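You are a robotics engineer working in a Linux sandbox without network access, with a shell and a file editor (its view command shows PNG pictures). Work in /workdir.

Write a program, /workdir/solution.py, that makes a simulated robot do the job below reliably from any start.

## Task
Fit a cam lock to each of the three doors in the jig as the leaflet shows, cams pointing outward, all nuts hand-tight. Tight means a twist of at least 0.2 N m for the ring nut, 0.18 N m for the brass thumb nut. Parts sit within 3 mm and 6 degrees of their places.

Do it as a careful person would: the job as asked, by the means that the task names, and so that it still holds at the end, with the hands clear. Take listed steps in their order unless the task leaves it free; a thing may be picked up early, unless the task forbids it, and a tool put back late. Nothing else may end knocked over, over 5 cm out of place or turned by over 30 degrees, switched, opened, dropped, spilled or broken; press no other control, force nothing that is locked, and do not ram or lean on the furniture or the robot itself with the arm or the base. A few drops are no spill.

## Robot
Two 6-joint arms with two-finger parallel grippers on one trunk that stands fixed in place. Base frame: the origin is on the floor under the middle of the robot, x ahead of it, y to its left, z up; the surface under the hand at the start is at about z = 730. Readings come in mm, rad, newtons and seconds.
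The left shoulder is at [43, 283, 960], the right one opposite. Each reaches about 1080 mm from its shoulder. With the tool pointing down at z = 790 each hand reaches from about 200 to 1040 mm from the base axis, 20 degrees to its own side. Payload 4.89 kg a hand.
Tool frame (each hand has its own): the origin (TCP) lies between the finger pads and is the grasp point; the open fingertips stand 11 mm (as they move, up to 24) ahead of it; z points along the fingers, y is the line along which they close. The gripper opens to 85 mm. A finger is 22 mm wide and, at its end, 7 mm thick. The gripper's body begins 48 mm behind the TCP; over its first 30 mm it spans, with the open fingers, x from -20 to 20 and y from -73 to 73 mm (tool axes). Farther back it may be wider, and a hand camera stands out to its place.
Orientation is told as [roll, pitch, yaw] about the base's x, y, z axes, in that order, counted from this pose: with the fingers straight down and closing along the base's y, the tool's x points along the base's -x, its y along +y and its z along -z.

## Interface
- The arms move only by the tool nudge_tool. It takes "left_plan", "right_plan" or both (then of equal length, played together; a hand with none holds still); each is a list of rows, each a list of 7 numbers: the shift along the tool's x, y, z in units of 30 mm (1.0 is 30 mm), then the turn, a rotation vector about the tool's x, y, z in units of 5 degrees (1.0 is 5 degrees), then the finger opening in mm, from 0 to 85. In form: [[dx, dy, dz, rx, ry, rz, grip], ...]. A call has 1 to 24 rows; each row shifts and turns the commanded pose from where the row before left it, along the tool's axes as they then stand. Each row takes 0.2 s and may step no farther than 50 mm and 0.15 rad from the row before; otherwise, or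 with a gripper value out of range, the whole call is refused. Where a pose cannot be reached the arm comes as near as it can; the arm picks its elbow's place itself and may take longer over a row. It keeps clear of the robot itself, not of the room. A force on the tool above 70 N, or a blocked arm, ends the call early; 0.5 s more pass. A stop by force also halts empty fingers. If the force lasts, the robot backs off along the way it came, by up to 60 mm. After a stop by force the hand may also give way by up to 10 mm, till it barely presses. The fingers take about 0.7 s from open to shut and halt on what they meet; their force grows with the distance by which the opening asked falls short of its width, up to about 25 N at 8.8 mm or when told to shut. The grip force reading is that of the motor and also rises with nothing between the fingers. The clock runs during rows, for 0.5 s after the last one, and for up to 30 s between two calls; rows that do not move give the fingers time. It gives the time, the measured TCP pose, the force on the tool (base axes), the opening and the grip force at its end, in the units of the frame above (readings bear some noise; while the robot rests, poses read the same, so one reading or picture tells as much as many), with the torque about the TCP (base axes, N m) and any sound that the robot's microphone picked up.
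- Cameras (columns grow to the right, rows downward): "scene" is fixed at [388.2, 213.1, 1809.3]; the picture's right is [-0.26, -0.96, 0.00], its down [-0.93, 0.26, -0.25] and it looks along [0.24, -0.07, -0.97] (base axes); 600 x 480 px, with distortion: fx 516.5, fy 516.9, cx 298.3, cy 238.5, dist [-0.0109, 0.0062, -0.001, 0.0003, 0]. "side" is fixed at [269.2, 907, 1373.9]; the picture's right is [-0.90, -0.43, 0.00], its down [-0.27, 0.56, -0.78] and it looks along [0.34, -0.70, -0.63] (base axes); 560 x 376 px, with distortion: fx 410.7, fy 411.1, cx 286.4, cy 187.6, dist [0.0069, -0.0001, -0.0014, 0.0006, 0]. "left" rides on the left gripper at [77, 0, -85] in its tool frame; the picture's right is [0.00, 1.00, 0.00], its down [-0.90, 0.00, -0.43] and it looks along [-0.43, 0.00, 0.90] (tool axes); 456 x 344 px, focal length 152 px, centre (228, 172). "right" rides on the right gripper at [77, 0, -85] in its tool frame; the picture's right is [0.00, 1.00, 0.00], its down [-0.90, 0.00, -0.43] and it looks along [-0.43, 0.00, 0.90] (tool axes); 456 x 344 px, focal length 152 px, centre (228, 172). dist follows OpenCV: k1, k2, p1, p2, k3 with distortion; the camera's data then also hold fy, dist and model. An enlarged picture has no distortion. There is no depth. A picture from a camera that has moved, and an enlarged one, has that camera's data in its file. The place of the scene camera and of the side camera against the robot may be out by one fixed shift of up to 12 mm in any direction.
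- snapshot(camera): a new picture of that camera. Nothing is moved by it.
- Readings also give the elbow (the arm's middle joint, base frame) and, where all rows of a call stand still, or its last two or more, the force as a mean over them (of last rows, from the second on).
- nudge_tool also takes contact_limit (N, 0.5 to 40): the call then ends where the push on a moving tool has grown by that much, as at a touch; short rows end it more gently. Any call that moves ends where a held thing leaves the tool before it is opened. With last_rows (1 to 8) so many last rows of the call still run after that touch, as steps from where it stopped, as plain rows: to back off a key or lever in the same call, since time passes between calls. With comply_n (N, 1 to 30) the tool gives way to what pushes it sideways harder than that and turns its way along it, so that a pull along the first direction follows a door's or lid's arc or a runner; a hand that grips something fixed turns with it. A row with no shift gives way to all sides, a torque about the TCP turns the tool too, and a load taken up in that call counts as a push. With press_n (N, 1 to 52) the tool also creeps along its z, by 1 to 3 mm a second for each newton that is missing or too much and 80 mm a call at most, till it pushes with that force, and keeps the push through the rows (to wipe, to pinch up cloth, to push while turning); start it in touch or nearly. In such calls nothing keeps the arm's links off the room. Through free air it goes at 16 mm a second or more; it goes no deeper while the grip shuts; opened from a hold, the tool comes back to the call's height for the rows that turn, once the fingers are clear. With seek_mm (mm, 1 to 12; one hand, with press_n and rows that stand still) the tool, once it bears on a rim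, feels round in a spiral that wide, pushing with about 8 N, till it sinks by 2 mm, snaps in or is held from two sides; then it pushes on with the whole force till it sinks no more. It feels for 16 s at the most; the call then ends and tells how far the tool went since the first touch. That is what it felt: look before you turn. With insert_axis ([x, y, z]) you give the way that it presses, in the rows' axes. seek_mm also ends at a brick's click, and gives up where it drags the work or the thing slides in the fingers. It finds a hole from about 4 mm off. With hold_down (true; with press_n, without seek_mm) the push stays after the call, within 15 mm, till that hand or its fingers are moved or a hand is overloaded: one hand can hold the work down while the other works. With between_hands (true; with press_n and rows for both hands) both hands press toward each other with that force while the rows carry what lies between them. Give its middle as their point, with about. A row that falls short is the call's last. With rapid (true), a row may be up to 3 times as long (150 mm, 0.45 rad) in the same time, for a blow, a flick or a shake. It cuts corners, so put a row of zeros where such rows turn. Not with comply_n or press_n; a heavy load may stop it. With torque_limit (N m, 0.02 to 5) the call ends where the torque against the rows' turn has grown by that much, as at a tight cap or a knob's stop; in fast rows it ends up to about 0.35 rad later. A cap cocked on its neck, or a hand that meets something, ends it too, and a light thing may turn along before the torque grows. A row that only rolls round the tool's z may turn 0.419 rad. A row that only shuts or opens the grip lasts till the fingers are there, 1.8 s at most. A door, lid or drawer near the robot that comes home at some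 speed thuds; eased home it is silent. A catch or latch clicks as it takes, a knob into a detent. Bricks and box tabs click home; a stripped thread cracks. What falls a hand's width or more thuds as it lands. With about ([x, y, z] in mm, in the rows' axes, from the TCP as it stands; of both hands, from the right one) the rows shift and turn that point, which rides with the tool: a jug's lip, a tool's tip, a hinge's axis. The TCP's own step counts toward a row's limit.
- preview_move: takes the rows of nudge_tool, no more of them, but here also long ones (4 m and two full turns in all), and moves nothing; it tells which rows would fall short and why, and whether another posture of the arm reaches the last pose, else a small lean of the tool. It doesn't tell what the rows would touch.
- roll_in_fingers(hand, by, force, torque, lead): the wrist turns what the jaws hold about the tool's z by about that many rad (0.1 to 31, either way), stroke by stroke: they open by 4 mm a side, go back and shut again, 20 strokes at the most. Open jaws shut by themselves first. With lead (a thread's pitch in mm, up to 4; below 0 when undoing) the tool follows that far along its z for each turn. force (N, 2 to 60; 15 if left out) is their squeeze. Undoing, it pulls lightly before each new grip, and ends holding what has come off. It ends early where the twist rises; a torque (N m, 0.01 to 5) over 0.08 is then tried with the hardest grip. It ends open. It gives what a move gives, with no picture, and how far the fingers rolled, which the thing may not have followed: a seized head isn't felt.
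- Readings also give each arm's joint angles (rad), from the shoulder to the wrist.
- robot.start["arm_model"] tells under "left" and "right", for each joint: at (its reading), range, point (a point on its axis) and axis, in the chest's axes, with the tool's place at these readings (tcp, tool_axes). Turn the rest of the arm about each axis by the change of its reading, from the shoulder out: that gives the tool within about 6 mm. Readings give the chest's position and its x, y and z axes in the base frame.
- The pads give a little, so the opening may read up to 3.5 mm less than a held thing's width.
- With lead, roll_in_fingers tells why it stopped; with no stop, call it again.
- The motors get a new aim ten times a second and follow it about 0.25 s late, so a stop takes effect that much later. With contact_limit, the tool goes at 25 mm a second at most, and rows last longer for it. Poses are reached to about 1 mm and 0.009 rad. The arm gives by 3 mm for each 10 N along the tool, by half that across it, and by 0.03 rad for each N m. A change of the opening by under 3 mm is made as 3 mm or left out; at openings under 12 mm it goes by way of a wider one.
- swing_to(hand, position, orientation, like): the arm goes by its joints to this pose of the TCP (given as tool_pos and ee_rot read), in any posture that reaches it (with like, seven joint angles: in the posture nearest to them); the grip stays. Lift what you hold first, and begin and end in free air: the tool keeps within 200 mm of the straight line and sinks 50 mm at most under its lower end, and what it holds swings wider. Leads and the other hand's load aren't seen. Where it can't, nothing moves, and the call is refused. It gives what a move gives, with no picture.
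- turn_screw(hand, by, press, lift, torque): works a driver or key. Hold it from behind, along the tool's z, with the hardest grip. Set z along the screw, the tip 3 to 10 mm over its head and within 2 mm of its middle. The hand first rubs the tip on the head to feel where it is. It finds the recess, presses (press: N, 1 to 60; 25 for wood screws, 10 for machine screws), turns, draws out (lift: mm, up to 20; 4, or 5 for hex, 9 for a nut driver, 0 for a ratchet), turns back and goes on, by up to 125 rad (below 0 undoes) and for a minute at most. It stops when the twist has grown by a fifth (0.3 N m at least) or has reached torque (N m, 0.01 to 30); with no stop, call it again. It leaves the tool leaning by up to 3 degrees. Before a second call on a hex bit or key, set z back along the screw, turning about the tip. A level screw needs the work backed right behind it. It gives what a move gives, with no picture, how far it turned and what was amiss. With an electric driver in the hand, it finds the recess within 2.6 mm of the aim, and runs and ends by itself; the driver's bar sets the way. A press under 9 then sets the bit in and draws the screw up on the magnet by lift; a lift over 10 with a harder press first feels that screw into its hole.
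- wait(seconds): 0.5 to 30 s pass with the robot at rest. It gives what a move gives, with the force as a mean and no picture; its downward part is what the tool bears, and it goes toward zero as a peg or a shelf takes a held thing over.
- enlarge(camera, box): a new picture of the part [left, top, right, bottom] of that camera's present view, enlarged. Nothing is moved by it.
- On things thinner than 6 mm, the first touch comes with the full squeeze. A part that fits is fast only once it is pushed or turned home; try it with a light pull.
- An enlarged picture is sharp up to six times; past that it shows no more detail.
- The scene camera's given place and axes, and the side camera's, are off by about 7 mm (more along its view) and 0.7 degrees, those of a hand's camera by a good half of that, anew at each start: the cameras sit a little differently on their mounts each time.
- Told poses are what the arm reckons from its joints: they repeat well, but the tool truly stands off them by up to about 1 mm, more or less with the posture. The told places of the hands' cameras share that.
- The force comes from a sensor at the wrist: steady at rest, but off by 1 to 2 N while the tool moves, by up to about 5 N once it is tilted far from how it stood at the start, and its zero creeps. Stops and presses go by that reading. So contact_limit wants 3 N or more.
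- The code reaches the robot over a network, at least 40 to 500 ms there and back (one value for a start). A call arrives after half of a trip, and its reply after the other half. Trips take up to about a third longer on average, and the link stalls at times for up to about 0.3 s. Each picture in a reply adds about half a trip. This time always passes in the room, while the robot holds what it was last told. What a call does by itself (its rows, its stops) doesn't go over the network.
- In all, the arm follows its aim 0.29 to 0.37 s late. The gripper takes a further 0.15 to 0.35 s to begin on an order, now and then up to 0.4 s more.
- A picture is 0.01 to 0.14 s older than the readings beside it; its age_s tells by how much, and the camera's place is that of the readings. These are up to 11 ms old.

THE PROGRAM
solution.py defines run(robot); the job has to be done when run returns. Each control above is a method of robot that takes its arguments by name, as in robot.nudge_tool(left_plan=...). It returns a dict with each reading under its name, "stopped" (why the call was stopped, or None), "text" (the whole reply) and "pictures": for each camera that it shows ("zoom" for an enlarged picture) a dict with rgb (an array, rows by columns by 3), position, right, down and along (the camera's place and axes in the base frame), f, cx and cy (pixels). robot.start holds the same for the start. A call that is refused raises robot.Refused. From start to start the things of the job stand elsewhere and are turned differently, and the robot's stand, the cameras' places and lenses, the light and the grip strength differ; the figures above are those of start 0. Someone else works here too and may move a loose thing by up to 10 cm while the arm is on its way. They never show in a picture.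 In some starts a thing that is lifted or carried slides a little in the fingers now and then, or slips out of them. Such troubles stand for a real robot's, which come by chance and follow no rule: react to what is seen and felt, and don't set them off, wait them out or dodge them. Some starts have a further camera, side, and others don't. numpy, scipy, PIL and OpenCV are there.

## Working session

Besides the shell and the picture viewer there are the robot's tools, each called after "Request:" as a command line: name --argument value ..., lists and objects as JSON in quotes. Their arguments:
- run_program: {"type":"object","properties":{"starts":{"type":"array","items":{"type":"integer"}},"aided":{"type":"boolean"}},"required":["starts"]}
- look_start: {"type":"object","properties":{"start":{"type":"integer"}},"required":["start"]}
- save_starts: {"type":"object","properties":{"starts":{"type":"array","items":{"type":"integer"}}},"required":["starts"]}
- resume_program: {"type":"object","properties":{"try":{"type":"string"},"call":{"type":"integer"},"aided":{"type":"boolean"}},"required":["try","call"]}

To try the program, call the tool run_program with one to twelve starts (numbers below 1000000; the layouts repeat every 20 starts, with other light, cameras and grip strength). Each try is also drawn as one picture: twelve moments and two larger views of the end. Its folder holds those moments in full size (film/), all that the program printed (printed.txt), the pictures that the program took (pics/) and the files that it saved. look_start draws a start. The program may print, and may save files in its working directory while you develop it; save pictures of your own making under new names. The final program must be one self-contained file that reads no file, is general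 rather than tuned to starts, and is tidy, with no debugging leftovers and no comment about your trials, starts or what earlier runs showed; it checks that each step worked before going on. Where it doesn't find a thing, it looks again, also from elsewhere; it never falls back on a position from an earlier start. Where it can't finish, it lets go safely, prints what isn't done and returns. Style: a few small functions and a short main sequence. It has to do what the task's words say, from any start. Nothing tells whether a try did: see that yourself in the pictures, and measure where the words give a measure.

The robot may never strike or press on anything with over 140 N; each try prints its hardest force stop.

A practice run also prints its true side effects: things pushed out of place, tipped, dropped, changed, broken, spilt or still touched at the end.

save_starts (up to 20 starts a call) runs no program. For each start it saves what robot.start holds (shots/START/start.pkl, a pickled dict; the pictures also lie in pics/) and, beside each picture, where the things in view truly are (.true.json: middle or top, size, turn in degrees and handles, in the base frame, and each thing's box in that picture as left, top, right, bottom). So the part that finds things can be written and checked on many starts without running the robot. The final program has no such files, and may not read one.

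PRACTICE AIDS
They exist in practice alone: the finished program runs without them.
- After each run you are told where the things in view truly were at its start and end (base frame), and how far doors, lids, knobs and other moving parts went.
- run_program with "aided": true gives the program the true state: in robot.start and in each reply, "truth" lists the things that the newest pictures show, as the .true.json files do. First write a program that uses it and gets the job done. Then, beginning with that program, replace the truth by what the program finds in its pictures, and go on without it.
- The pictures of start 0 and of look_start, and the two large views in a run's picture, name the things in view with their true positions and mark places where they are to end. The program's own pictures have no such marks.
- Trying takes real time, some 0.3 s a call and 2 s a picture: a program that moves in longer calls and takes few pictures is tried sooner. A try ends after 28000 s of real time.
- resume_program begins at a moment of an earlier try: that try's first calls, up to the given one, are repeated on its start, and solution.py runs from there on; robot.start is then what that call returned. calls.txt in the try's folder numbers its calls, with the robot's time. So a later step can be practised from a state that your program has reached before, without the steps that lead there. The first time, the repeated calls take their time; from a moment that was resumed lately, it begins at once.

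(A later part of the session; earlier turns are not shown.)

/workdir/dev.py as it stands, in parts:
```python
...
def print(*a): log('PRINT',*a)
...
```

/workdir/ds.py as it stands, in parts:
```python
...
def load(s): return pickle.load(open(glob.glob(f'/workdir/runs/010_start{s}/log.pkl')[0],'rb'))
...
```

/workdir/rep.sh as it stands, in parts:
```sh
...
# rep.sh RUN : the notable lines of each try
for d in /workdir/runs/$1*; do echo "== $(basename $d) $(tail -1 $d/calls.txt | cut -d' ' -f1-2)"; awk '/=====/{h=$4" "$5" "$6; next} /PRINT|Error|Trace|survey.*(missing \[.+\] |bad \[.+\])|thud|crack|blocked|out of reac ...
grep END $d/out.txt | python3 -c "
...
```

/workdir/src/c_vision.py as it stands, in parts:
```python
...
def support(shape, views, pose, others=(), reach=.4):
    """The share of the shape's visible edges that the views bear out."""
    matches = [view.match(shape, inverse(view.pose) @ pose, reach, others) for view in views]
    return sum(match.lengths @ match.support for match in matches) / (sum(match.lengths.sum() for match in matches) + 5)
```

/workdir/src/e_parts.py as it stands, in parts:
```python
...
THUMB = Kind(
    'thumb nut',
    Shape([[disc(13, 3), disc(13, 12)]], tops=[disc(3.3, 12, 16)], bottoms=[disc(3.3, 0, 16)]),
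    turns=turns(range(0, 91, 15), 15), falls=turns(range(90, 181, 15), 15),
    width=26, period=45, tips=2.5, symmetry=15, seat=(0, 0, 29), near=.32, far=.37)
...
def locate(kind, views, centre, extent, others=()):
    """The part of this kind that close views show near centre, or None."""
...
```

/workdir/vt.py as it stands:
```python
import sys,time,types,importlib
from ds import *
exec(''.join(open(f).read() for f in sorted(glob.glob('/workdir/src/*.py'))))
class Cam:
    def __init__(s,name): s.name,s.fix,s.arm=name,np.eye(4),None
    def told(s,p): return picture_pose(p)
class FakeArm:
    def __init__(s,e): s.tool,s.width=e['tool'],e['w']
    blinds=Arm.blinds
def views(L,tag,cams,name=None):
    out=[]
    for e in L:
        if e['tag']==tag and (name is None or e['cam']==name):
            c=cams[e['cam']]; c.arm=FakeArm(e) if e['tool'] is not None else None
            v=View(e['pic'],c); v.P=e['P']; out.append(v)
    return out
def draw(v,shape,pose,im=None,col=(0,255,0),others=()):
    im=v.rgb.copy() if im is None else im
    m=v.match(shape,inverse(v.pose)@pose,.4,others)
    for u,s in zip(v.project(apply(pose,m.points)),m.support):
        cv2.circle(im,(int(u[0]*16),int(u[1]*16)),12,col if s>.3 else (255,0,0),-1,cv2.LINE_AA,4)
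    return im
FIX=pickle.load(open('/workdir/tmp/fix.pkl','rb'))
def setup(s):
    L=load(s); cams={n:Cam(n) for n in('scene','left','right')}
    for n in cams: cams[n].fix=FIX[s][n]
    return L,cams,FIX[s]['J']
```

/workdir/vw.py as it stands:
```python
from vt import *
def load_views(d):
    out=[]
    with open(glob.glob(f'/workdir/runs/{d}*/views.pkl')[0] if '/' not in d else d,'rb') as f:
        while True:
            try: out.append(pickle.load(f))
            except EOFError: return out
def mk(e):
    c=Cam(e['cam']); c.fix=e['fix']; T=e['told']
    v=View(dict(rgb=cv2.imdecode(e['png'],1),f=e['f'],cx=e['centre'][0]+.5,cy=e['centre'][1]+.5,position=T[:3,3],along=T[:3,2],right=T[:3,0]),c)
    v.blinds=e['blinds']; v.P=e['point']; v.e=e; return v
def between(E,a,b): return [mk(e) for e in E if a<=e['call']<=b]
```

```bash
cd /workdir && awk '$1>=735 && $1<=1080' runs/030_start140/out.txt | grep -vE "spin|torque_limit" | cut -c1-200 | sed 's/; the commanded.*//' | head -120
```

```text
735 1492 picked [711.7 -77.7 767.7] F[0.1 0.2 0.3] T[0.   0.04 0.  ] w19.8/43
739 1499 seat [0.54 0.19 0.  ] y0.0 [0.54 0.19 0.  ] y0.0 [0.42]
741 1501 hold [-0.37  0.2  -0.4 ] [-0.   -0.63  0.02] [0.41, 0.48] w 19.8
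746 1512   > nudge_tool {'contact_limit': 4} ['stopped in row 10 (left hand): CONTACT']
751 1521 mounted, gap 1.58 [618.4 127.3 795.7] F[0.9 2.4 0.1] T[0.08 0.05 0.02] w19.8/43
759 1531 locate cam [621.2 112.2 773.9] t11.9 y10.2 | true d[ 0.8 -0.2  0.1] y10.0 t10 [0.43]
759 1531 PRINT Trying again: the cam is not on its seat.
767 1543 locate cam [621.1 112.5 773.7] t11.6 y9.5 | true d[ 0.9 -0.5  0.3] y10.0 t10 [0.46]
775 1549 survey 5 missing [] bad []
775 1549 ===== cam 1 None
781 1565 locate cam [621.6 112.3 773.4] t10.5 y9.6 | true d[ 0.4 -0.3  0.6] y10.0 t10 [0.4]
781 1565 plan left open 32 lean 0 slant 11 roll 60 tip [0.  0.  1.5]
789 1582 picked [618.8 121.1 797.3] F[0.  0.4 0.8] T[-0.05  0.06  0.03] w19.8/43
793 1587 seat [ 0.18 -0.28  0.  ] y0.0 [ 0.18 -0.28  0.  ] y0.0 [0.39]
795 1590 hold [-0.18 -0.11 -0.29] [-0.   -0.9   0.01] [0.52, 0.53] w 19.8
797 1597   > nudge_tool {'contact_limit': 4} ['stopped in row 18 (left hand): CONTACT']
798 1598 mounted, gap 0.88 [618.7 125.2 796.5] F[-0.6  0.3  5.6] T[0.05 0.15 0.02] w19.8/43
806 1610 locate cam [621.2 111.4 774. ] t3.6 y7.8 | true d[-0.2  0.6  1. ] y9.0 t2 [0.46]
807 1610 DONE cam 1 barrel z768 y1 door z756 y0 cam z775 y0 t2 ring z765 y41
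807 1610 STATE done
807 1610 ===== cam 0 None
813 1620 locate cam [ 696.7 -141.9  748. ] t0.4 y-90.4 | true d[-0.7 -0.1  1. ] y-90.0 t0 [0.41]
813 1620 plan left open 32 lean 0 slant 0 roll -32 tip [0.  0.  0.5]
817 1630 picked [ 710.7 -141.9  769. ] F[0.4 0.3 1.1] T[-0.02  0.02  0.01] w19.8/43
821 1637 seat [ 0.84 -0.66  0.  ] y-0.5 [ 0.84 -0.66  0.  ] y-0.5 [0.42]
823 1640 hold [ 0.23  0.05 -0.05] [-0.   -0.45  0.01] [0.48, 0.49] w 19.8
828 1652   > nudge_tool {'contact_limit': 4} ['stopped in row 19 (left hand): CONTACT']
829 1653 mounted, gap 1.82 [519.5 110.8 796.7] F[0.1 1.  0.5] T[-0.02  0.02  0.  ] w19.8/43
837 1664 locate cam [521.7  96.8 774.9] t6.6 y7.6 | true d[ 0.3 -0.8  0.1] y8.0 t2 [0.46]
838 1664 DONE cam 0 barrel z768 y-1 door z756 y-1 cam z775 y-1 t2 ring z765 y-22
838 1664 STATE done
838 1664 ===== thumb nut 2 None
844 1675 locate thumb nut [564.1  30.2 738. ] t18.9 y-1.2 | true d[-0.1 -0.2 -0. ] y11.0 t18 [0.35]
844 1675 locate thumb nut [570.9 -17.4 743.6] t1.2 y0.2 | true d[ 1.1 -0.6  0.4] y-90.0 t0 [0.35]
844 1675 plan left open 38 lean 0 slant 19 roll 72 tip [0.  0.  5.5]
849 1688 picked [563.9  37.6 760.3] F[-0.2  0.1 -0.2] T[ 0.05 -0.04 -0.01] w25.6/43
853 1696 seat [0.37 2.01 0.  ] y0.0 [0.37 2.01 0.  ] y0.0 [0.38]
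855 1699 hold [-0.36  0.05 -0.13] [ 0.    0.21 -0.  ] [0.48, 0.49] w 25.6
860 1710   > nudge_tool {'contact_limit': 4} ['stopped in row 12 (left hand): CONTACT']
860 1710 mounted, gap 6.96 [717.8 142.7 814.5] F[-0.3 -0.2  0.6] T[ 0.09  0.02 -0.01] w25.6/43
904 1846 TIGHT thumb nut 0.29 24.3 42.3
914 1860 locate thumb nut [717.4 142.8 784.7] t0.4 y-5.7 | true d[-0.4  0.2  0.3] y130.0 t0 [0.33]
915 1860 DONE thumb nut 2 cam z775 y-1 barrel z768 y-1 door z756 y-1 ring z765 y-3 brass z785 y121
915 1860 STATE done
915 1860 ===== thumb nut 1 None
921 1869 locate thumb nut [571.7 -17.9 744.1] t1.3 y1.7 | true d[ 0.3 -0.1 -0.1] y-90.0 t0 [0.32]
921 1869 plan left open 38 lean 0 slant 1 roll 14 tip [0.  0.  2.5]
929 1885 picked [572.  -18.  764.4] F[-0.6 -0.4  0. ] T[ 0.07 -0.04  0.01] w26.2/43
933 1892 seat [-0.15  0.36  0.  ] y0.0 [-0.15  0.36  0.  ] y0.0 [0.38]
935 1894 hold [0.07 0.04 0.14] [-0.   -0.03 -0.  ] [0.55, 0.56] w 26.2
940 1905   > nudge_tool {'contact_limit': 4} ['stopped in row 12 (left hand): CONTACT']
940 1905 mounted, gap 6.74 [618.1 127.1 811.3] F[0.4 0.1 0.7] T[-0.03  0.04  0.02] w26.2/43
982 2036 TIGHT thumb nut 0.38 25.6 42.4
992 2050 locate thumb nut [618.8 127.1 784.9] t0.6 y-4.2 | true d[ 0.2 -0.1  0.1] y-39.0 t0 [0.35]
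993 2050 DONE thumb nut 1 barrel z768 y-1 door z756 y-1 cam z775 y-1 brass z785 y-48 ring z765 y40
993 2050 STATE done
993 2050 ===== thumb nut 0 None
999 2060 locate thumb nut NONE [0.31]
999 2060 PRINT Trying again: the thumb nut is not where it was seen.
1007 2072 locate thumb nut NONE [0.19]
1047 2113 locate thumb nut NONE [0.3]
1054 2128 locate thumb nut [618.5 127.4 784.7] t2.2 y-0.5 | true d[ 0.5 -0.4  0.3] y-39.0 t0 [0.39]
1055 2128 survey 1 missing [] bad []
1055 2128 ===== thumb nut 0 None
1061 2136 locate thumb nut [618.6 127.  784.8] t0.6 y-4.4 | true d[ 0.4 -0.   0.2] y-39.0 t0 [0.33]
1061 2136 plan left open 38 lean 0 slant 1 roll -11 tip [0.  0.  2.5]
1068 2150 picked [618.8 127.3 804.8] F[-0.1  0.5  0.5] T[-0.06 -0.02  0.03] w25.9/43
1072 2155 seat [ 0.18 -0.58  0.  ] y0.0 [ 0.18 -0.58  0.  ] y0.0 [0.34]
1074 2160 PRINT Trying again: the left arm did not get there.
1076 2164   > nudge_tool {} ['stops so far: 1, the hardest at 84 N', 'stopped in row 2 (left hand): the force on the tool passed its limit at 84 N (the readings are from after the stop)
1076 2164 PRINT Trying again: the left arm was stopped in row 2 (left hand): the force on the tool passed its limit at 84 N (the readings are from after the stop).
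1077 2167   > nudge_tool {} ['stops so far: 2, the hardest at 84 N', 'stopped in row 7 (left hand): the force on the tool passed its limit at 70 N (the readings are from after the stop)
1077 2167 PRINT Trying again: the left arm was stopped in row 7 (left hand): the force on the tool passed its limit at 70 N (the readings are from after the stop).
1078 2171   > nudge_tool {} ['stops so far: 2, the hardest at 84 N']
1079 2172   > nudge_tool {} ['stops so far: 2, the hardest at 84 N']
1079 2172 PRINT Trying again: the left arm did not get there.
1080 2175   > nudge_tool {} ['stops so far: 3, the hardest at 85 N', 'stopped in row 7 (left hand): the force on the tool passed its limit at 85 N (the readings are from after the stop)
1080 2175 PRINT Trying again: the left arm was stopped in row 7 (left hand): the force on the tool passed its limit at 85 N (the readings are from after the stop).
```

View /workdir/runs/030_start140/film.png

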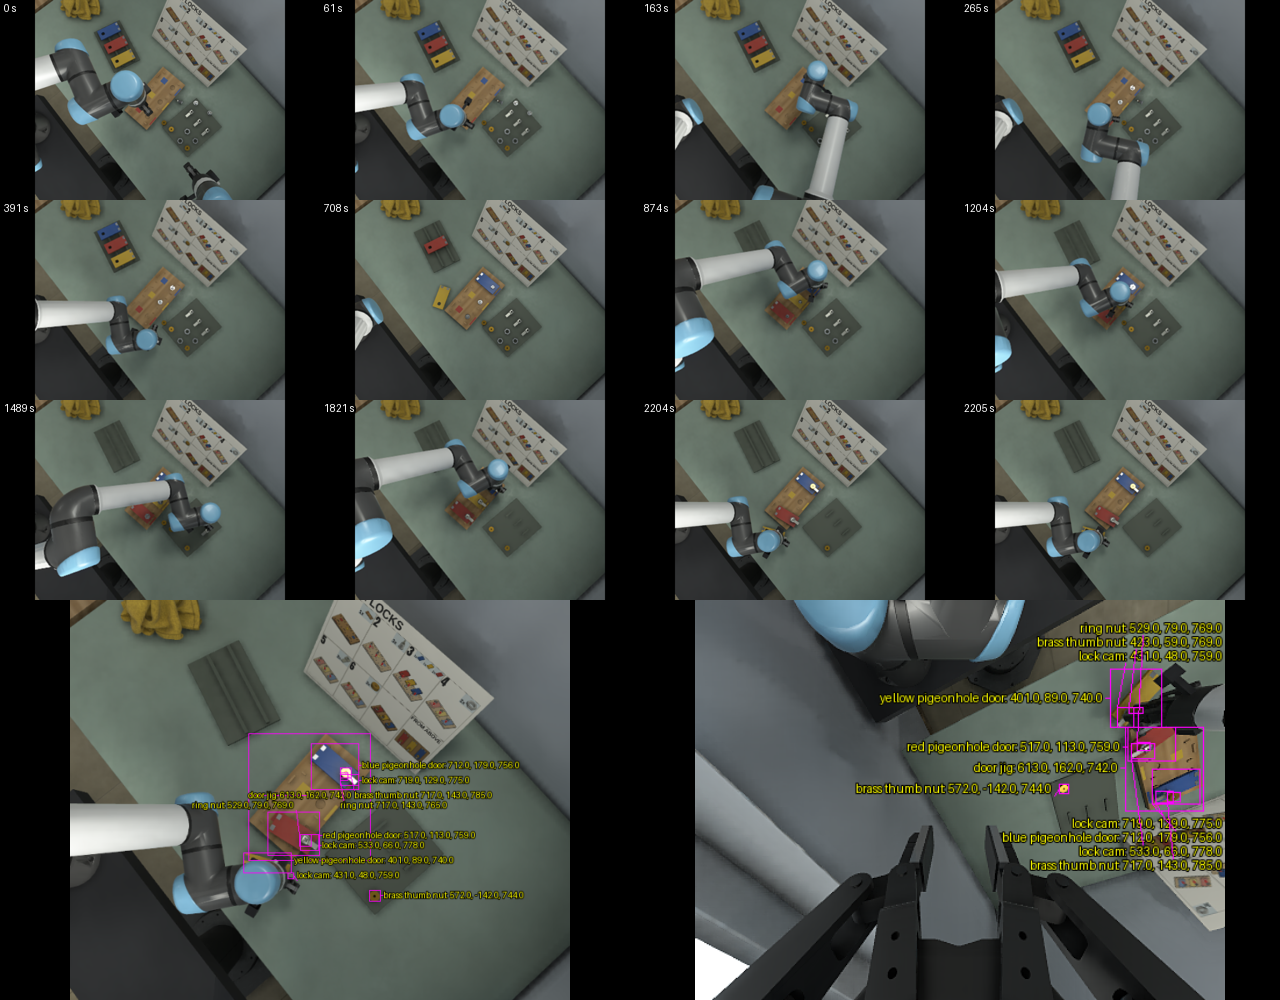

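```bash
cd /workdir && cat > lv.py <<'E'
from vw import *
def some_views(d,a,b):
    out=[]
    with open(glob.glob(f'/workdir/runs/{d}*/views.pkl')[0],'rb') as f:
        while True:
            try: e=pickle.load(f)
            except EOFError: break
            if e['call']>b: break
            if e['call']>=a: out.append(mk(e))
    return out
E
cat > t47.py <<'E'
from lv import *
V=some_views('030_start140',994,999)
THUMB.near=0
p=locate(THUMB,V,V[0].P,(20,20,14)); print(p.middle,[round(support(THUMB.shape,[v],p.pose),2) for v in V],[v.floor for v in V])
cv2.imwrite('tmp/a.png',np.vstack([np.hstack([v.rgb for v in V]),np.hstack([draw(v,THUMB.shape,p.pose) for v in V])])[...,::-1])
E
OMP_NUM_THREADS=1 python3 t47.py; for k in "lock barrel" door "ring nut" cam "thumb nut"; do echo "$k true:" $(cat runs/029*/out.txt runs/030*/out.txt | grep "locate $k \[" | sed 's/.*\[\(0\.[0-9]*\)\]$/\1/' | sort -n | head -14); echo "   none:" $(cat runs/029*/out.txt runs/030*/out.txt | grep "locate $k NONE" | sed 's/.*\[\(0\.[0-9]*\)\]$/\1/' | sort -rn | head -24); done
```

```text
[ 571.7  -141.98  744.14] [np.float64(0.15), np.float64(0.62), np.float64(0.17)] [np.float32(2.4728286), np.float32(2.5565329), np.float32(2.6500652)]
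lock barrel true: 0.23 0.23 0.25 0.26 0.26 0.27 0.27 0.27 0.27 0.27 0.28 0.29 0.3 0.3
   none: 0.22 0.19 0.19 0.19 0.19 0.19 0.19 0.18 0.18 0.18 0.18 0.18 0.18 0.18 0.18 0.18 0.17 0.17 0.17 0.17 0.17 0.17 0.17 0.17
door true: 0.38 0.43 0.44 0.45 0.45 0.46 0.46 0.46 0.48 0.48 0.49 0.49 0.5 0.51
   none: 0.22 0.19 0.18 0.17 0.17 0.16 0.16 0.15 0.14
ring nut true: 0.33 0.33 0.35 0.36 0.37 0.38 0.39 0.41 0.41 0.42 0.42 0.42 0.43 0.43
   none: 0.31 0.3 0.3 0.29 0.29 0.29 0.29 0.29 0.29 0.29 0.28 0.28 0.28 0.28 0.28 0.28 0.28 0.28 0.28 0.28 0.27 0.27 0.27 0.27
cam true: 0.34 0.34 0.34 0.34 0.34 0.34 0.34 0.34 0.34 0.34 0.35 0.35 0.35 0.35
   none: 0.34 0.34 0.34 0.34 0.33 0.33 0.33 0.33 0.33 0.32 0.32 0.3 0.3 0.29 0.29 0.29 0.28 0.28 0.27 0.27 0.26 0.26 0.25 0.25
thumb nut true: 0.32 0.32 0.33 0.33 0.33 0.33 0.33 0.34 0.35 0.35 0.35 0.35 0.35 0.36
   none: 0.32 0.32 0.32 0.32 0.31 0.31 0.31 0.3 0.29 0.29 0.28 0.28 0.26 0.26 0.26 0.25 0.25 0.25 0.24 0.24 0.24 0.24 0.23 0.22
```

View /workdir/tmp/a.png

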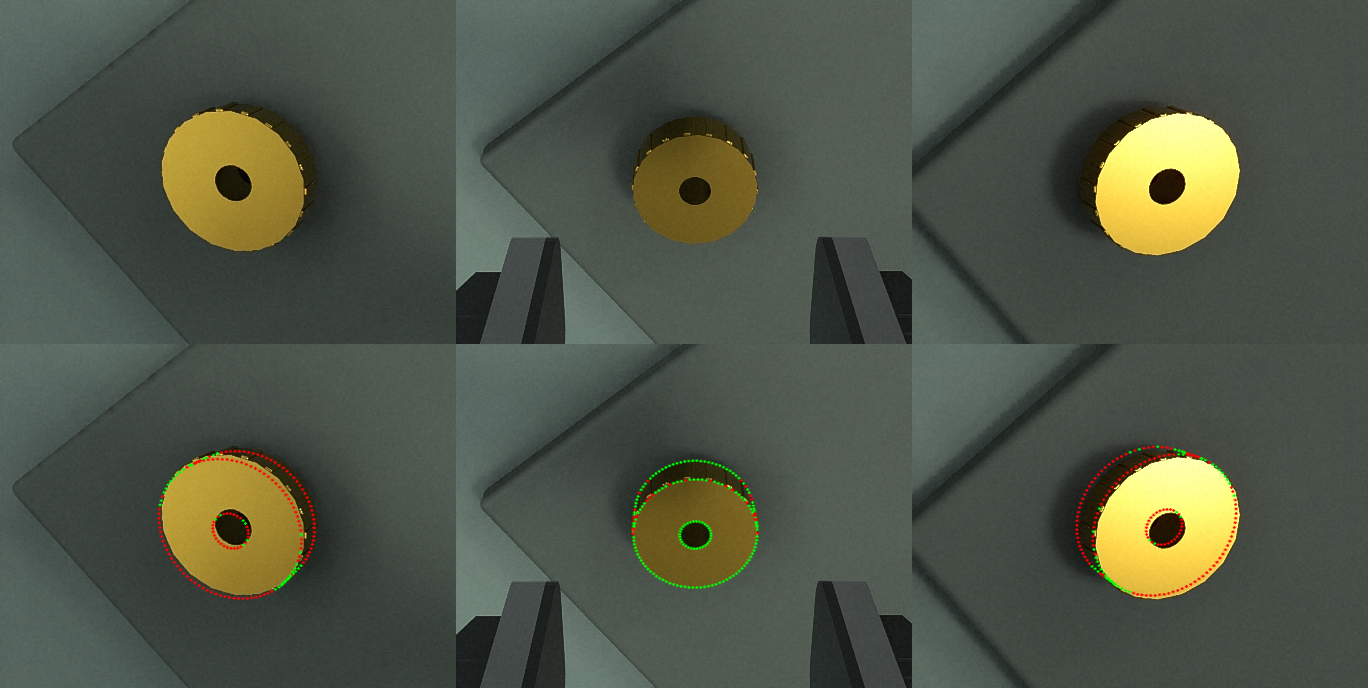

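```bash
cd /workdir && wc -l src/*.py && cat src/a_head.py src/b_cam.py
```

```text
   87 src/a_head.py
   39 src/b_cam.py
  277 src/c_vision.py
  157 src/d_arm.py
  152 src/e_parts.py
  314 src/f_bench.py
  188 src/g_grasp.py
  126 src/h_fit.py
   96 src/h_nuts.py
  114 src/i_main.py
 1550 total
"""Fit a cam lock to each of the three doors in the jig, in the order of the leaflet.

Lengths are in mm and poses are 4 x 4 matrices in the base frame.
"""
import collections
import contextlib
import copy
import functools
import itertools
from dataclasses import dataclass

import cv2
import numpy as np
from scipy import ndimage
from scipy.spatial import ConvexHull
from scipy.spatial.transform import Rotation

DEG = np.pi / 180
UP = np.array([0., 0., 1.])


class Failed(Exception):
    """A step did not work."""


# ---------------------------------------------------------------- geometry

def shift(x=0., y=0., z=0.):
    pose = np.eye(4)
    pose[:3, 3] = x, y, z
    return pose


def turn(x=0., y=0., z=0.):
    pose = np.eye(4)
    pose[:3, :3] = Rotation.from_rotvec([x, y, z]).as_matrix()
    return pose


def frame(origin, z, x):
    """The pose at origin with this z axis and its x axis as near to x as it can be."""
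    z = unit(z)
    y = unit(np.cross(z, x))
    pose = np.eye(4)
    pose[:3] = np.c_[np.cross(y, z), y, z, origin]
    return pose


def mean_pose(poses):
    mean = np.mean(poses, 0)
    return frame(mean[:3, 3], mean[:3, 2], mean[:3, 0])


def unit(v):
    return v / np.maximum(np.linalg.norm(v, axis=-1, keepdims=True), 1e-9)


def apply(pose, points):
    return np.asarray(points, float) @ pose[:3, :3].T + pose[:3, 3]


def inverse(pose):
    return np.linalg.inv(pose)


def rotation_vector(pose):
    return Rotation.from_matrix(pose[:3, :3]).as_rotvec()


def tilt(pose):
    return np.arccos(np.clip(pose[2, 2], -1, 1))


def yaw(pose):
    return np.arctan2(pose[1, 0], pose[0, 0])


def wrap(angle, period=2 * np.pi):
    return (angle + period / 2) % period - period / 2


def heading(angle):
    return np.array([np.cos(angle), np.sin(angle), 0.])


def distance(a, b):
    return np.linalg.norm(np.subtract(a, b), axis=-1)


# ---------------------------------------------------------------- cameras

def blur(image, sigma):
    return cv2.GaussianBlur(image.astype(np.float32), (0, 0), sigma)


def picture_pose(picture):
    return frame(picture['position'], np.array(picture['along']), np.array(picture['right']))


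class Camera:
    """A fixed camera, or the one on an arm's hand. fix corrects its told pose."""

    def __init__(self, robot, name, arm=None):
        self.robot, self.name, self.arm, self.fix = robot, name, arm, np.eye(4)
        picture = robot.start['pictures'][name]
        self.f, self.centre = picture['f'], np.array([picture['cx'], picture['cy']])
        self.size = np.array(picture['rgb'].shape[1::-1])
        self.mounts = []
        self.told(picture)

    @property
    def carrier(self):
        return self.arm.tool if self.arm else np.eye(4)

    def told(self, picture):
        """The told pose of a picture, steadied by the arm's own reading."""
        self.mounts.append(inverse(self.carrier) @ picture_pose(picture))
        return self.carrier @ mean_pose([self.mounts[-1], mean_pose(self.mounts)])

    def look(self, point, radius):
        """An enlarged view of what lies within radius of the point."""
        seen = apply(inverse(self.carrier @ mean_pose(self.mounts) @ self.fix), point)
        half = self.size / self.size[1] * np.clip(radius * self.f / seen[2], self.size[1] / 12, self.size[1] / 2 - 1)
        middle = np.clip(seen[:2] / seen[2] * self.f + self.centre, half, self.size - half)
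        box = [int(round(x)) for x in (*(middle - half), *(middle + half))]
        return View(self.robot.enlarge(camera=self.name, box=box)['pictures']['zoom'], self)
```

```bash
cd /workdir && cat src/c_vision.py
```

```text
class View:
    """A picture, its edges and the camera that took it."""

    OPPONENT = np.array([[.33, .34, .33], [1., -1., 0.], [-.5, -.5, 1.]], np.float32)

    def __init__(self, picture, camera):
        self.camera, self.told, self.rgb = camera, camera.told(picture), picture['rgb']
        self.f, self.centre = picture['f'], np.array([picture['cx'], picture['cy']]) - .5
        self.blinds = camera.arm.blinds() if camera.arm else []
        down, right = np.gradient(blur(self.rgb @ self.OPPONENT.T, 1.1), axis=(0, 1))
        self.edges = ((right + 1j * down) ** 2).sum(2).astype(np.complex64)     # edge directions, doubled
        self.floor = max(4 * np.median(np.sqrt(np.abs(self.edges))), 1.)

    @property
    def pose(self):
        return self.told @ self.camera.fix

    def pixels(self, seen):
        return seen[..., :2] / seen[..., 2:] * self.f + self.centre

    def project(self, points):
        return self.pixels(apply(inverse(self.pose), points))

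    def ray(self, pixels):
        flat = (np.asarray(pixels) - self.centre) / self.f
        return unit(np.concatenate([flat, np.ones_like(flat[..., :1])], -1) @ self.pose[:3, :3].T)

    def on_plane(self, pixels, z):
        eye, ray = self.pose[:3, 3], self.ray(pixels)
        return eye + ray * (z - eye[2]) / ray[..., 2:]

    def scale(self, point):
        """mm per pixel at the point."""
        return apply(inverse(self.pose), point)[2] / self.f

    def inside(self, pixels, margin=3):
        return ((pixels > margin) & (pixels < np.array(self.rgb.shape[1::-1]) - margin)).all(-1)

    def outline(self, shape, seen, shown):
        """Pixels and edge normals (complex) of the shown points of a shape at the pose seen by the camera."""
        points = apply(seen, shape.points[shown])
        pixels = self.pixels(points)
        along = (self.pixels(points + shape.tangents[shown] @ seen[:3, :3].T * .1) - pixels) @ [1, 1j]
        length = np.abs(along) + 1e-9
        return pixels, 1j * along / length, shape.lengths[shown] * length * points[:, 2] / self.f * 10

    def match(self, shape, seen, reach, others=()):
        """For each visible point of the shape, the picture's edge that suits it best within reach."""
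        pose = self.pose @ seen
        shown = np.flatnonzero(shape.visible(inverse(seen)[:3, 3]))
        for planes in (*self.blinds, *others):
            shown = shown[~hidden(apply(pose, shape.points[shown]), self.pose[:3, 3], planes)]
        pixels, normals, lengths = self.outline(shape, seen, shown)
        keep = self.inside(pixels)
        shown, pixels, normals, lengths = shown[keep], pixels[keep], normals[keep], lengths[keep]
        scale = apply(seen, shape.points[shown])[:, 2] / self.f
        reach = max(reach * self.f / apply(seen, shape.middle)[2], 1.5)
        offsets = np.linspace(-reach - 1, reach + 1, 2 * int(reach + 2) + 1)
        line = (pixels @ [1, 1j])[:, None] + normals[:, None] * offsets
        edges = ndimage.map_coordinates(self.edges, [line.imag, line.real], order=1, mode='nearest')
        agree = (edges * normals[:, None].conj() ** 2).real
        size = np.sqrt(np.maximum(agree, 0))
        before, at, after = size[:, :-2], size[:, 1:-1], size[:, 2:]
        merit = at / (at + self.floor) * (agree / (np.abs(edges) + 1e-6))[:, 1:-1] ** 4 * (at >= before) * (at >= after)
        peak = offsets[1:-1] + np.diff(offsets)[0] * (after - before) / np.maximum(4 * at - 2 * before - 2 * after, 1e-6)
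        near = np.exp(-(peak / reach) ** 2)
        best = np.arange(len(shown)), (merit * near * (at + 1e-6) ** .15).argmax(1)
        normals = np.c_[normals.real, normals.imag]
        return Match(shape.points[shown], pixels + normals * peak[best][:, None] * (merit[best] > 0)[:, None],
                     normals * scale[:, None], lengths, merit[best], (merit * near)[best])

    def erase(self, points):
        """Blank out the edges of a thing that is known."""
        mask = np.zeros(self.edges.shape, np.uint8)
        cv2.fillConvexPoly(mask, cv2.convexHull(np.rint(self.project(points)).astype(np.int32)), 1)
        self.edges[ndimage.binary_dilation(mask, iterations=3)] = 0

    def sharp_edges(self, least=0.):
        size = np.sqrt(np.abs(self.edges))
        sharp = np.maximum(size - .7 * blur(size, 2.5) - least * self.floor, 0)
        return sharp / (sharp + self.floor / 2), np.angle(self.edges)

    def responses(self, scale, cell):
        """Maps of how well the picture shows a sharp edge in each of 12 directions, a cell to the pixel."""
        strength, angle = self.sharp_edges()
        maps = []
        for k in range(12):
            answer = blur(strength * np.exp(4 * (np.cos(angle - k * np.pi / 6) - 1)), .7 * cell / scale)
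            answer = cv2.resize(answer, None, fx=scale / cell, fy=scale / cell, interpolation=cv2.INTER_AREA)
            maps.append(answer - .7 * blur(answer, 3))
        return np.array(maps)

    def crowding(self, point):
        """A map of where edges of many directions crowd together, as on a small part near the point."""
        (strength, angle), scale = self.sharp_edges(.25), self.scale(point)
        every, *one_way = (blur(strength * share, 7 / scale) for share in (1, np.cos(angle), np.sin(angle)))
        return (every - np.hypot(*one_way)) / scale

    def spots(self, point):
        """The places at the point's height where a small part may lie."""
        crowd = self.crowding(point)
        peaks = np.argwhere((crowd == ndimage.maximum_filter(crowd, int(16 / self.scale(point)))) & (crowd > .17))
        return self.on_plane(peaks[:, ::-1], point[2])

    def colours(self):
        """Hue in degrees, saturation and brightness of each pixel."""
        return cv2.split(cv2.cvtColor(blur(self.rgb, .7) / 255, cv2.COLOR_RGB2HSV))

    def colours_at(self, point, radius):
        rows, columns = np.indices(self.rgb.shape[:2])
        near = distance(np.dstack([columns, rows]), self.project(point)) < radius / self.scale(point)
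        return [channel[near] for channel in self.colours]

    def blobs(self, hue, within, saturation, z):
        """Area and middle of each patch of a colour, taken to lie at the height z."""
        hues, saturations, _ = self.colours
        mask = (np.abs(wrap(hues - hue, 360)) < within) & (saturations > saturation)
        _, _, stats, middles = cv2.connectedComponentsWithStats(ndimage.binary_opening(mask).astype(np.uint8))
        return [(area * self.scale(point) ** 2, point) for area, point in zip(stats[1:, 4], self.on_plane(middles[1:], z))]


@dataclass
class Match:
    points: np.ndarray
    pixels: np.ndarray
    normals: np.ndarray
    lengths: np.ndarray
    merit: np.ndarray
    support: np.ndarray


# ---------------------------------------------------------------- shapes and their poses in pictures

def hidden(points, eye, planes):
    """Which points a convex solid, given by its planes, hides from the eye."""
    height = points @ planes[:, :3].T + planes[:, 3] + .05
    rate = (eye - points) @ planes[:, :3].T
    cross = -height / np.where(np.abs(rate) < 1e-9, 1e-9, rate)
    enter = np.where(rate < -1e-9, cross, 0).max(1, initial=0)
    return enter < np.where(rate >= -1e-9, cross, 1).min(1, initial=1)


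def sphere(count):
    z = (2 * np.arange(count) + 1) / count - 1
    angle = np.arange(count) * np.pi * (3 - 5 ** .5)
    return np.c_[np.sqrt(1 - z * z) * np.cos(angle), np.sqrt(1 - z * z) * np.sin(angle), z]


def disc(radius, z, sides=32, flat=np.inf):
    angle = (np.arange(sides) + .5) * 2 * np.pi / sides
    return np.c_[np.clip(radius * np.cos(angle), -flat, flat), radius * np.sin(angle), np.full(sides, z)]


def oblong(width, length, z, x=0., y=0.):
    return np.array([[x + a * width / 2, y + b * length / 2, z] for a, b in ((-1, -1), (1, -1), (1, 1), (-1, 1))])


def rounded(width, length, height, radius, y=0.):
    ball = np.vstack([disc(radius * np.cos(a) + .001, radius * np.sin(a), 12) for a in np.linspace(-90, 90, 7) * DEG])
    return [corner + ball for z in (radius, height - radius)
            for corner in oblong(width - 2 * radius, length - 2 * radius, z, y=y)]


class Shape:
    """Points on the edges of a thing made of convex solids, with closed lines on its top or bottom faces."""

    EYES = sphere(400)

    def __init__(self, solids, tops=(), bottoms=(), spacing=1.):
        edges, self.solids, self.corners, self.cache = [], [], [np.vstack(solid) for solid in solids], {}
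        for corners in self.corners:
            hull = ConvexHull(corners)
            self.solids.append(np.unique(hull.equations.round(6), axis=0))
            for face, k in itertools.product(range(len(hull.simplices)), range(3)):
                normals = hull.equations[[face, hull.neighbors[face, k]], :3]
                if face < hull.neighbors[face, k] and normals[0] @ normals[1] < .9999:
                    edges.append((*corners[np.delete(hull.simplices[face], k)], *normals, normals[0] @ normals[1] < .8))
        for lines, normal in ((tops, UP), (bottoms, -UP)):
            edges += [(a, b, normal, normal, True) for line in lines for a, b in zip(line, np.roll(line, 1, 0))]
        rows = []
        for a, b, left, right, crease in edges:
            count = int(np.ceil(distance(a, b) / spacing))
            rows += [(a + (b - a) * (k + .5) / count, unit(b - a), distance(a, b) / count, left, right, crease)
                     for k in range(count)]
        self.points, self.tangents, self.lengths, self.left, self.right, self.crease = map(np.array, zip(*rows))
        self.middle = (self.points.min(0) + self.points.max(0)) / 2
        self.radius = distance(self.points, self.middle).max()

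    def visible(self, eye):
        left, right = (((eye - self.points) * normals).sum(1) > 0 for normals in (self.left, self.right))
        shown = np.where(self.crease, left | right, left ^ right)
        for planes in self.solids:
            shown[shown] = ~hidden(self.points[shown], eye, planes)
        return shown

    def roughly_visible(self, eye):
        k = (self.EYES @ (eye - self.middle)).argmax()
        if k not in self.cache:
            self.cache[k] = np.flatnonzero(self.visible(self.middle + self.EYES[k] * 1000))
        return self.cache[k]

    def planes(self, pose):
        return [planes @ inverse(pose) for planes in self.solids]


def search(shape, views, turns, centre, extent, cell=1., count=6):
    """The best few poses of a shape among these turns, with its middle within extent of centre."""
    places = np.array(list(itertools.product(*[np.arange(-e, e + .01, cell) for e in extent]))) + centre
    poses = [shift(*centre) @ rotation @ shift(*-shape.middle) for rotation in turns]
    total = np.zeros((len(turns), len(places)), np.float32)
    for view in views:
        scale = view.scale(centre)
        offsets = np.rint((view.project(places) - view.project(centre)) * scale / cell).astype(int)
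        low, span = offsets.min(0), np.ptp(offsets, axis=0) + 1
        pad = int(np.abs(offsets).max()) + 2
        maps = np.pad(view.responses(scale, cell), ((0, 0), (pad, pad), (pad, pad)))
        windows = np.lib.stride_tricks.sliding_window_view(maps, span[::-1], axis=(1, 2))
        camera = inverse(view.pose)
        for row, pose in zip(total, poses):
            seen = camera @ pose
            pixels, normals, lengths = view.outline(shape, seen, shape.roughly_visible(-seen[:3, 3] @ seen[:3, :3]))
            keep = view.inside(pixels)
            x, y = (np.rint((pixels[keep] + .5) * scale / cell - .5).astype(int) + pad + low).T
            direction = np.rint(np.angle(normals[keep]) * 12 / np.pi).astype(int) % 12
            _, same, counts = np.unique(np.ravel_multi_index((direction, y, x), maps.shape), False, True, True)
            weights = np.minimum(lengths[keep], cell / counts[same])        # edges that coincide count once
            answer = np.tensordot(weights.astype(np.float32), windows[direction, y, x], 1)
            row += answer[offsets[:, 1] - low[1], offsets[:, 0] - low[0]] / np.sqrt(weights.sum() + lengths[~keep].sum())
    found = []
    for k in np.argsort(-total.max(1)):
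        pose = shift(*places[total[k].argmax()] - centre) @ poses[k]
        if all(pose[:3, 2] @ other[:3, 2] < .97 or distance(pose[:3, 3], other[:3, 3]) > 3 * cell for other in found):
            found.append(pose)
        if len(found) == count:
            break
    return found


def align(shape, views, seen, spread, reaches, others=()):
    """The numbers x, expected within spread of zero, at which the poses seen(x) lay the shape on the views' edges."""
    x, spread = np.zeros(len(spread)), np.array(spread, float)
    for reach in reaches:
        matches = [view.match(shape, pose, reach, others) for view, pose in zip(views, seen(x))]
        weight = np.concatenate([match.lengths * match.merit for match in matches]) / .6 ** 2

        def misfit(x):
            return np.concatenate([((view.pixels(apply(pose, match.points)) - match.pixels) * match.normals).sum(1)
                                   for view, pose, match in zip(views, seen(x), matches)])
        errors = misfit(x)
        slopes = np.array([(misfit(x + step) - errors) / 1e-4 for step in np.eye(len(x)) * 1e-4]).T
        change = np.zeros(len(x))
        for _ in range(4):
            trust = weight / (1 + ((errors + slopes @ change) / (reach / 3)) ** 2)
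            change = -np.linalg.solve(slopes.T * trust @ slopes + np.diag(spread ** -2),
                                      slopes.T * trust @ errors + x / spread ** 2)
        x += change
    return x


def refine(shape, views, pose, spread=(4, 4, 4, .2, .2, .3), reaches=(2, 1.5, 1, .7, .5, .4), others=(), axes=None):
    """The pose near this one that suits the views best. spread: likely shifts and turns, in axes or else its own."""
    axes = pose if axes is None else axes
    pivot = frame(apply(pose, shape.middle), axes[:3, 2], axes[:3, 0])
    cameras, rest = [inverse(view.pose) for view in views], inverse(pivot) @ pose

    def moved(x):
        return pivot @ shift(*x[:3]) @ turn(*x[3:]) @ rest
    return moved(align(shape, views, lambda x: cameras @ moved(x), spread, reaches, others))


def support(shape, views, pose, others=(), reach=.4):
    """The share of the shape's visible edges that the views bear out."""
    matches = [view.match(shape, inverse(view.pose) @ pose, reach, others) for view in views]
    return sum(match.lengths @ match.support for match in matches) / (sum(match.lengths.sum() for match in matches) + 5)
```

```bash
cd /workdir && cat src/d_arm.py
```

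```text
# ---------------------------------------------------------------- arms

SIDE_WALL, BACK_WALL = -550, 1040       # y and x that the arms keep clear of


def fingertip(opening):
    """How far the fingertips stand ahead of the TCP."""
    return np.sqrt(57.5 ** 2 - (opening / 2 - 5.5) ** 2) - 33


def block(low, high, spacing):
    """Points all over the faces of a box."""
    axes = [np.linspace(a, b, int(np.ceil((b - a) / spacing)) + 1) for a, b in zip(low, high)]
    points = np.stack(np.meshgrid(*axes), -1).reshape(-1, 3)
    return points[((points == low) | (points == high)).any(1)]


PALM = np.vstack([block((-22, -68, -95), (22, 68, -46), 7), block((-44, -44, -300), (44, 44, -72), 11),
                  block((44, -22, -125), (102, 22, -64), 7)])


@functools.lru_cache(None)
def hand_points(opening, width):
    """Points on the hand, in the tool frame, with the room that its fingers sweep in closing on this width."""
    tip = fingertip(width)
    finger = np.vstack([block((-11, width / 2 + 2, tip - 32), (11, opening / 2 + 7, tip), 2.5),
                        block((-8, opening / 2 + 7, tip - 32), (8, opening / 2 + 13, tip - 7), 3),
                        block((-20, width / 2, -48), (20, opening / 2 + 32, tip - 32), 6)])
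    return np.vstack([finger, finger * [1, -1, 1], PALM])


class Arm:
    """One arm with its gripper and hand camera. Moves are reckoned from the measured pose."""

    def __init__(self, robot, side):
        self.robot, self.side, self.reply, self.grip = robot, side, robot.start, 85.
        self.sign = 1 if side == 'left' else -1
        self.shoulder = robot.start['arm_model'][side]['point'][0] + np.array(robot.start['chest position'])
        self.camera = Camera(robot, side, self)
        self.parking = self.hand(self.shoulder + ([200, 190, 240] if side == 'left' else [250, 30, 240]))
        self.part, self.held = None, None       # the part in its fingers, and its pose in the tool frame

    def read(self, name):
        return np.array(self.reply[f'{self.side}_{name}'])

    @property
    def tool(self):
        pose = shift(*self.read('tool_pos'))
        pose[:3, :3] = Rotation.from_euler('xyz', self.read('ee_rot')).as_matrix() @ np.diag([-1., 1., -1.])
        return pose

    @property
    def width(self):
        return float(self.read('gripper_width'))

    def blinds(self):
        """The planes of the finger pads, which hide things from the camera."""
        half, tip = self.width / 2, fingertip(min(self.width, 85))
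        pads = [block((-11, half + .3, tip - 38), (11, half + 7.5, tip), 99) * [1, side, 1] for side in (1, -1)]
        return [ConvexHull(apply(self.tool, pad)).equations for pad in pads]

    def body(self, pose, opening, width):
        """Points on the hand and the wrist with the tool at pose."""
        inner = self.wrist(pose[:3, 3], pose[:3, 2])[1]
        return np.vstack([apply(pose, hand_points(opening, width)), inner + 80 * sphere(60)])

    def wrist(self, point, z):
        """The middles of the two wrist joints, and the axis of the shoulder, elbow and inner wrist joint."""
        outer = point - 242 * z
        out = (outer - self.shoulder)[:2]
        bearing = np.arctan2(out[1], out[0]) + self.sign * np.arcsin(133.3 / max(np.linalg.norm(out), 140))
        across = heading(bearing + np.pi / 2)
        return outer, outer - 100 * unit(np.cross(z, across)), across

    def hand(self, point, z=-UP, roll=0.):
        """The tool pose at point with the fingers along z and the last joint at roll."""
        outer, inner, _ = self.wrist(np.array(point, float), unit(z))
        return frame(point, z, inner - outer) @ turn(z=roll)

    def over(self, point, offset, z=-UP, roll=0.):
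        """The tool pose from which the point lies at offset."""
        pose = self.hand(point, z, roll)
        for _ in range(3):
            pose = self.hand(point - pose[:3, :3] @ offset, z, roll)
        return pose

    def roll(self, pose):
        return yaw(inverse(self.hand(pose[:3, 3], pose[:3, 2])) @ pose)

    def stretch(self, pose):
        _, inner, across = self.wrist(pose[:3, 3], pose[:3, 2])
        return np.linalg.norm(np.cross(inner - self.shoulder, across))

    def effort(self, point):
        """How far the arm has to stretch to work at the point."""
        return self.stretch(self.hand(point + 70 * UP))

    def reaches(self, pose):
        _, inner, across = self.wrist(pose[:3, 3], pose[:3, 2])
        forearm = inner + 127 * self.sign * across
        return (250 < self.stretch(pose) < 800 and abs(self.roll(pose)) < 168 * DEG
                and abs(across @ pose[:3, 2]) < np.sin(72 * DEG) and forearm[1] > SIDE_WALL + 70)

    def path(self, start, goal, step=45.):
        """Poses along a straight line, with the last joint kept within its range."""
        rolls = self.roll(start), self.roll(goal)
        swing = np.hypot(np.arccos(np.clip(start[:3, 2] @ goal[:3, 2], -1, 1)), rolls[1] - rolls[0])
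        count = int(max(distance(start[:3, 3], goal[:3, 3]) / step, swing / .14)) + 1
        while True:
            poses = [self.hand(start[:3, 3] * (1 - t) + goal[:3, 3] * t, start[:3, 2] * (1 - t) + goal[:3, 2] * t,
                               rolls[0] * (1 - t) + rolls[1] * t) for t in np.linspace(0, 1, count + 1)]
            if all(np.linalg.norm(rotation_vector(inverse(a) @ b)) < .148 for a, b in zip(poses, poses[1:])):
                return poses[1:]
            count += 1

    def play(self, steps, rest=0, **how):
        """Make these steps, each in the tool's own axes. Gives the reason for an early stop, or None."""
        rows = [np.r_[step[:3, 3] / 30, rotation_vector(step) / (5 * DEG), self.grip].tolist()
                for step in steps + [np.eye(4)] * rest]
        for first in range(0, len(rows), 24):
            self.reply = self.robot.nudge_tool(**{f'{self.side}_plan': rows[first:first + 24]}, **how)
            if self.reply['stopped']:
                break
        return self.reply['stopped']

    def move(self, *goals, step=45., rest=2, **how):
        poses = [pose for start, goal in zip((self.tool,) + goals, goals) for pose in self.path(start, goal, step)]
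        return self.play([inverse(a) @ b for a, b in zip([self.tool] + poses, poses)], rest, **how)

    def spin(self, angle, step=.41, **how):
        """Turn about the tool's axis, clockwise as the wrist sees it."""
        count = int(abs(angle) / step) + 1
        return self.play([turn(z=angle / count)] * count, **how)

    def go(self, *goals):
        """Move through free air."""
        for way in (goals, goals[-1:]):
            stopped = self.move(*way)
            if stopped:
                raise Failed(f'the {self.side} arm was {stopped.split(";")[0]}')
            if distance(self.tool[:3, 3], goals[-1][:3, 3]) < 8:
                return
        raise Failed(f'the {self.side} arm did not get there')

    def settle(self, goal, within=.25):
        """Make up for the small error that a move leaves."""
        for _ in range(4):
            error = inverse(self.tool) @ goal
            if np.linalg.norm(error[:3, 3]) < within and np.linalg.norm(rotation_vector(error)) < .006:
                break
            self.go(goal)

        self.grip = float(np.clip(opening, 0, 85))
        self.play([], rest=3)
```

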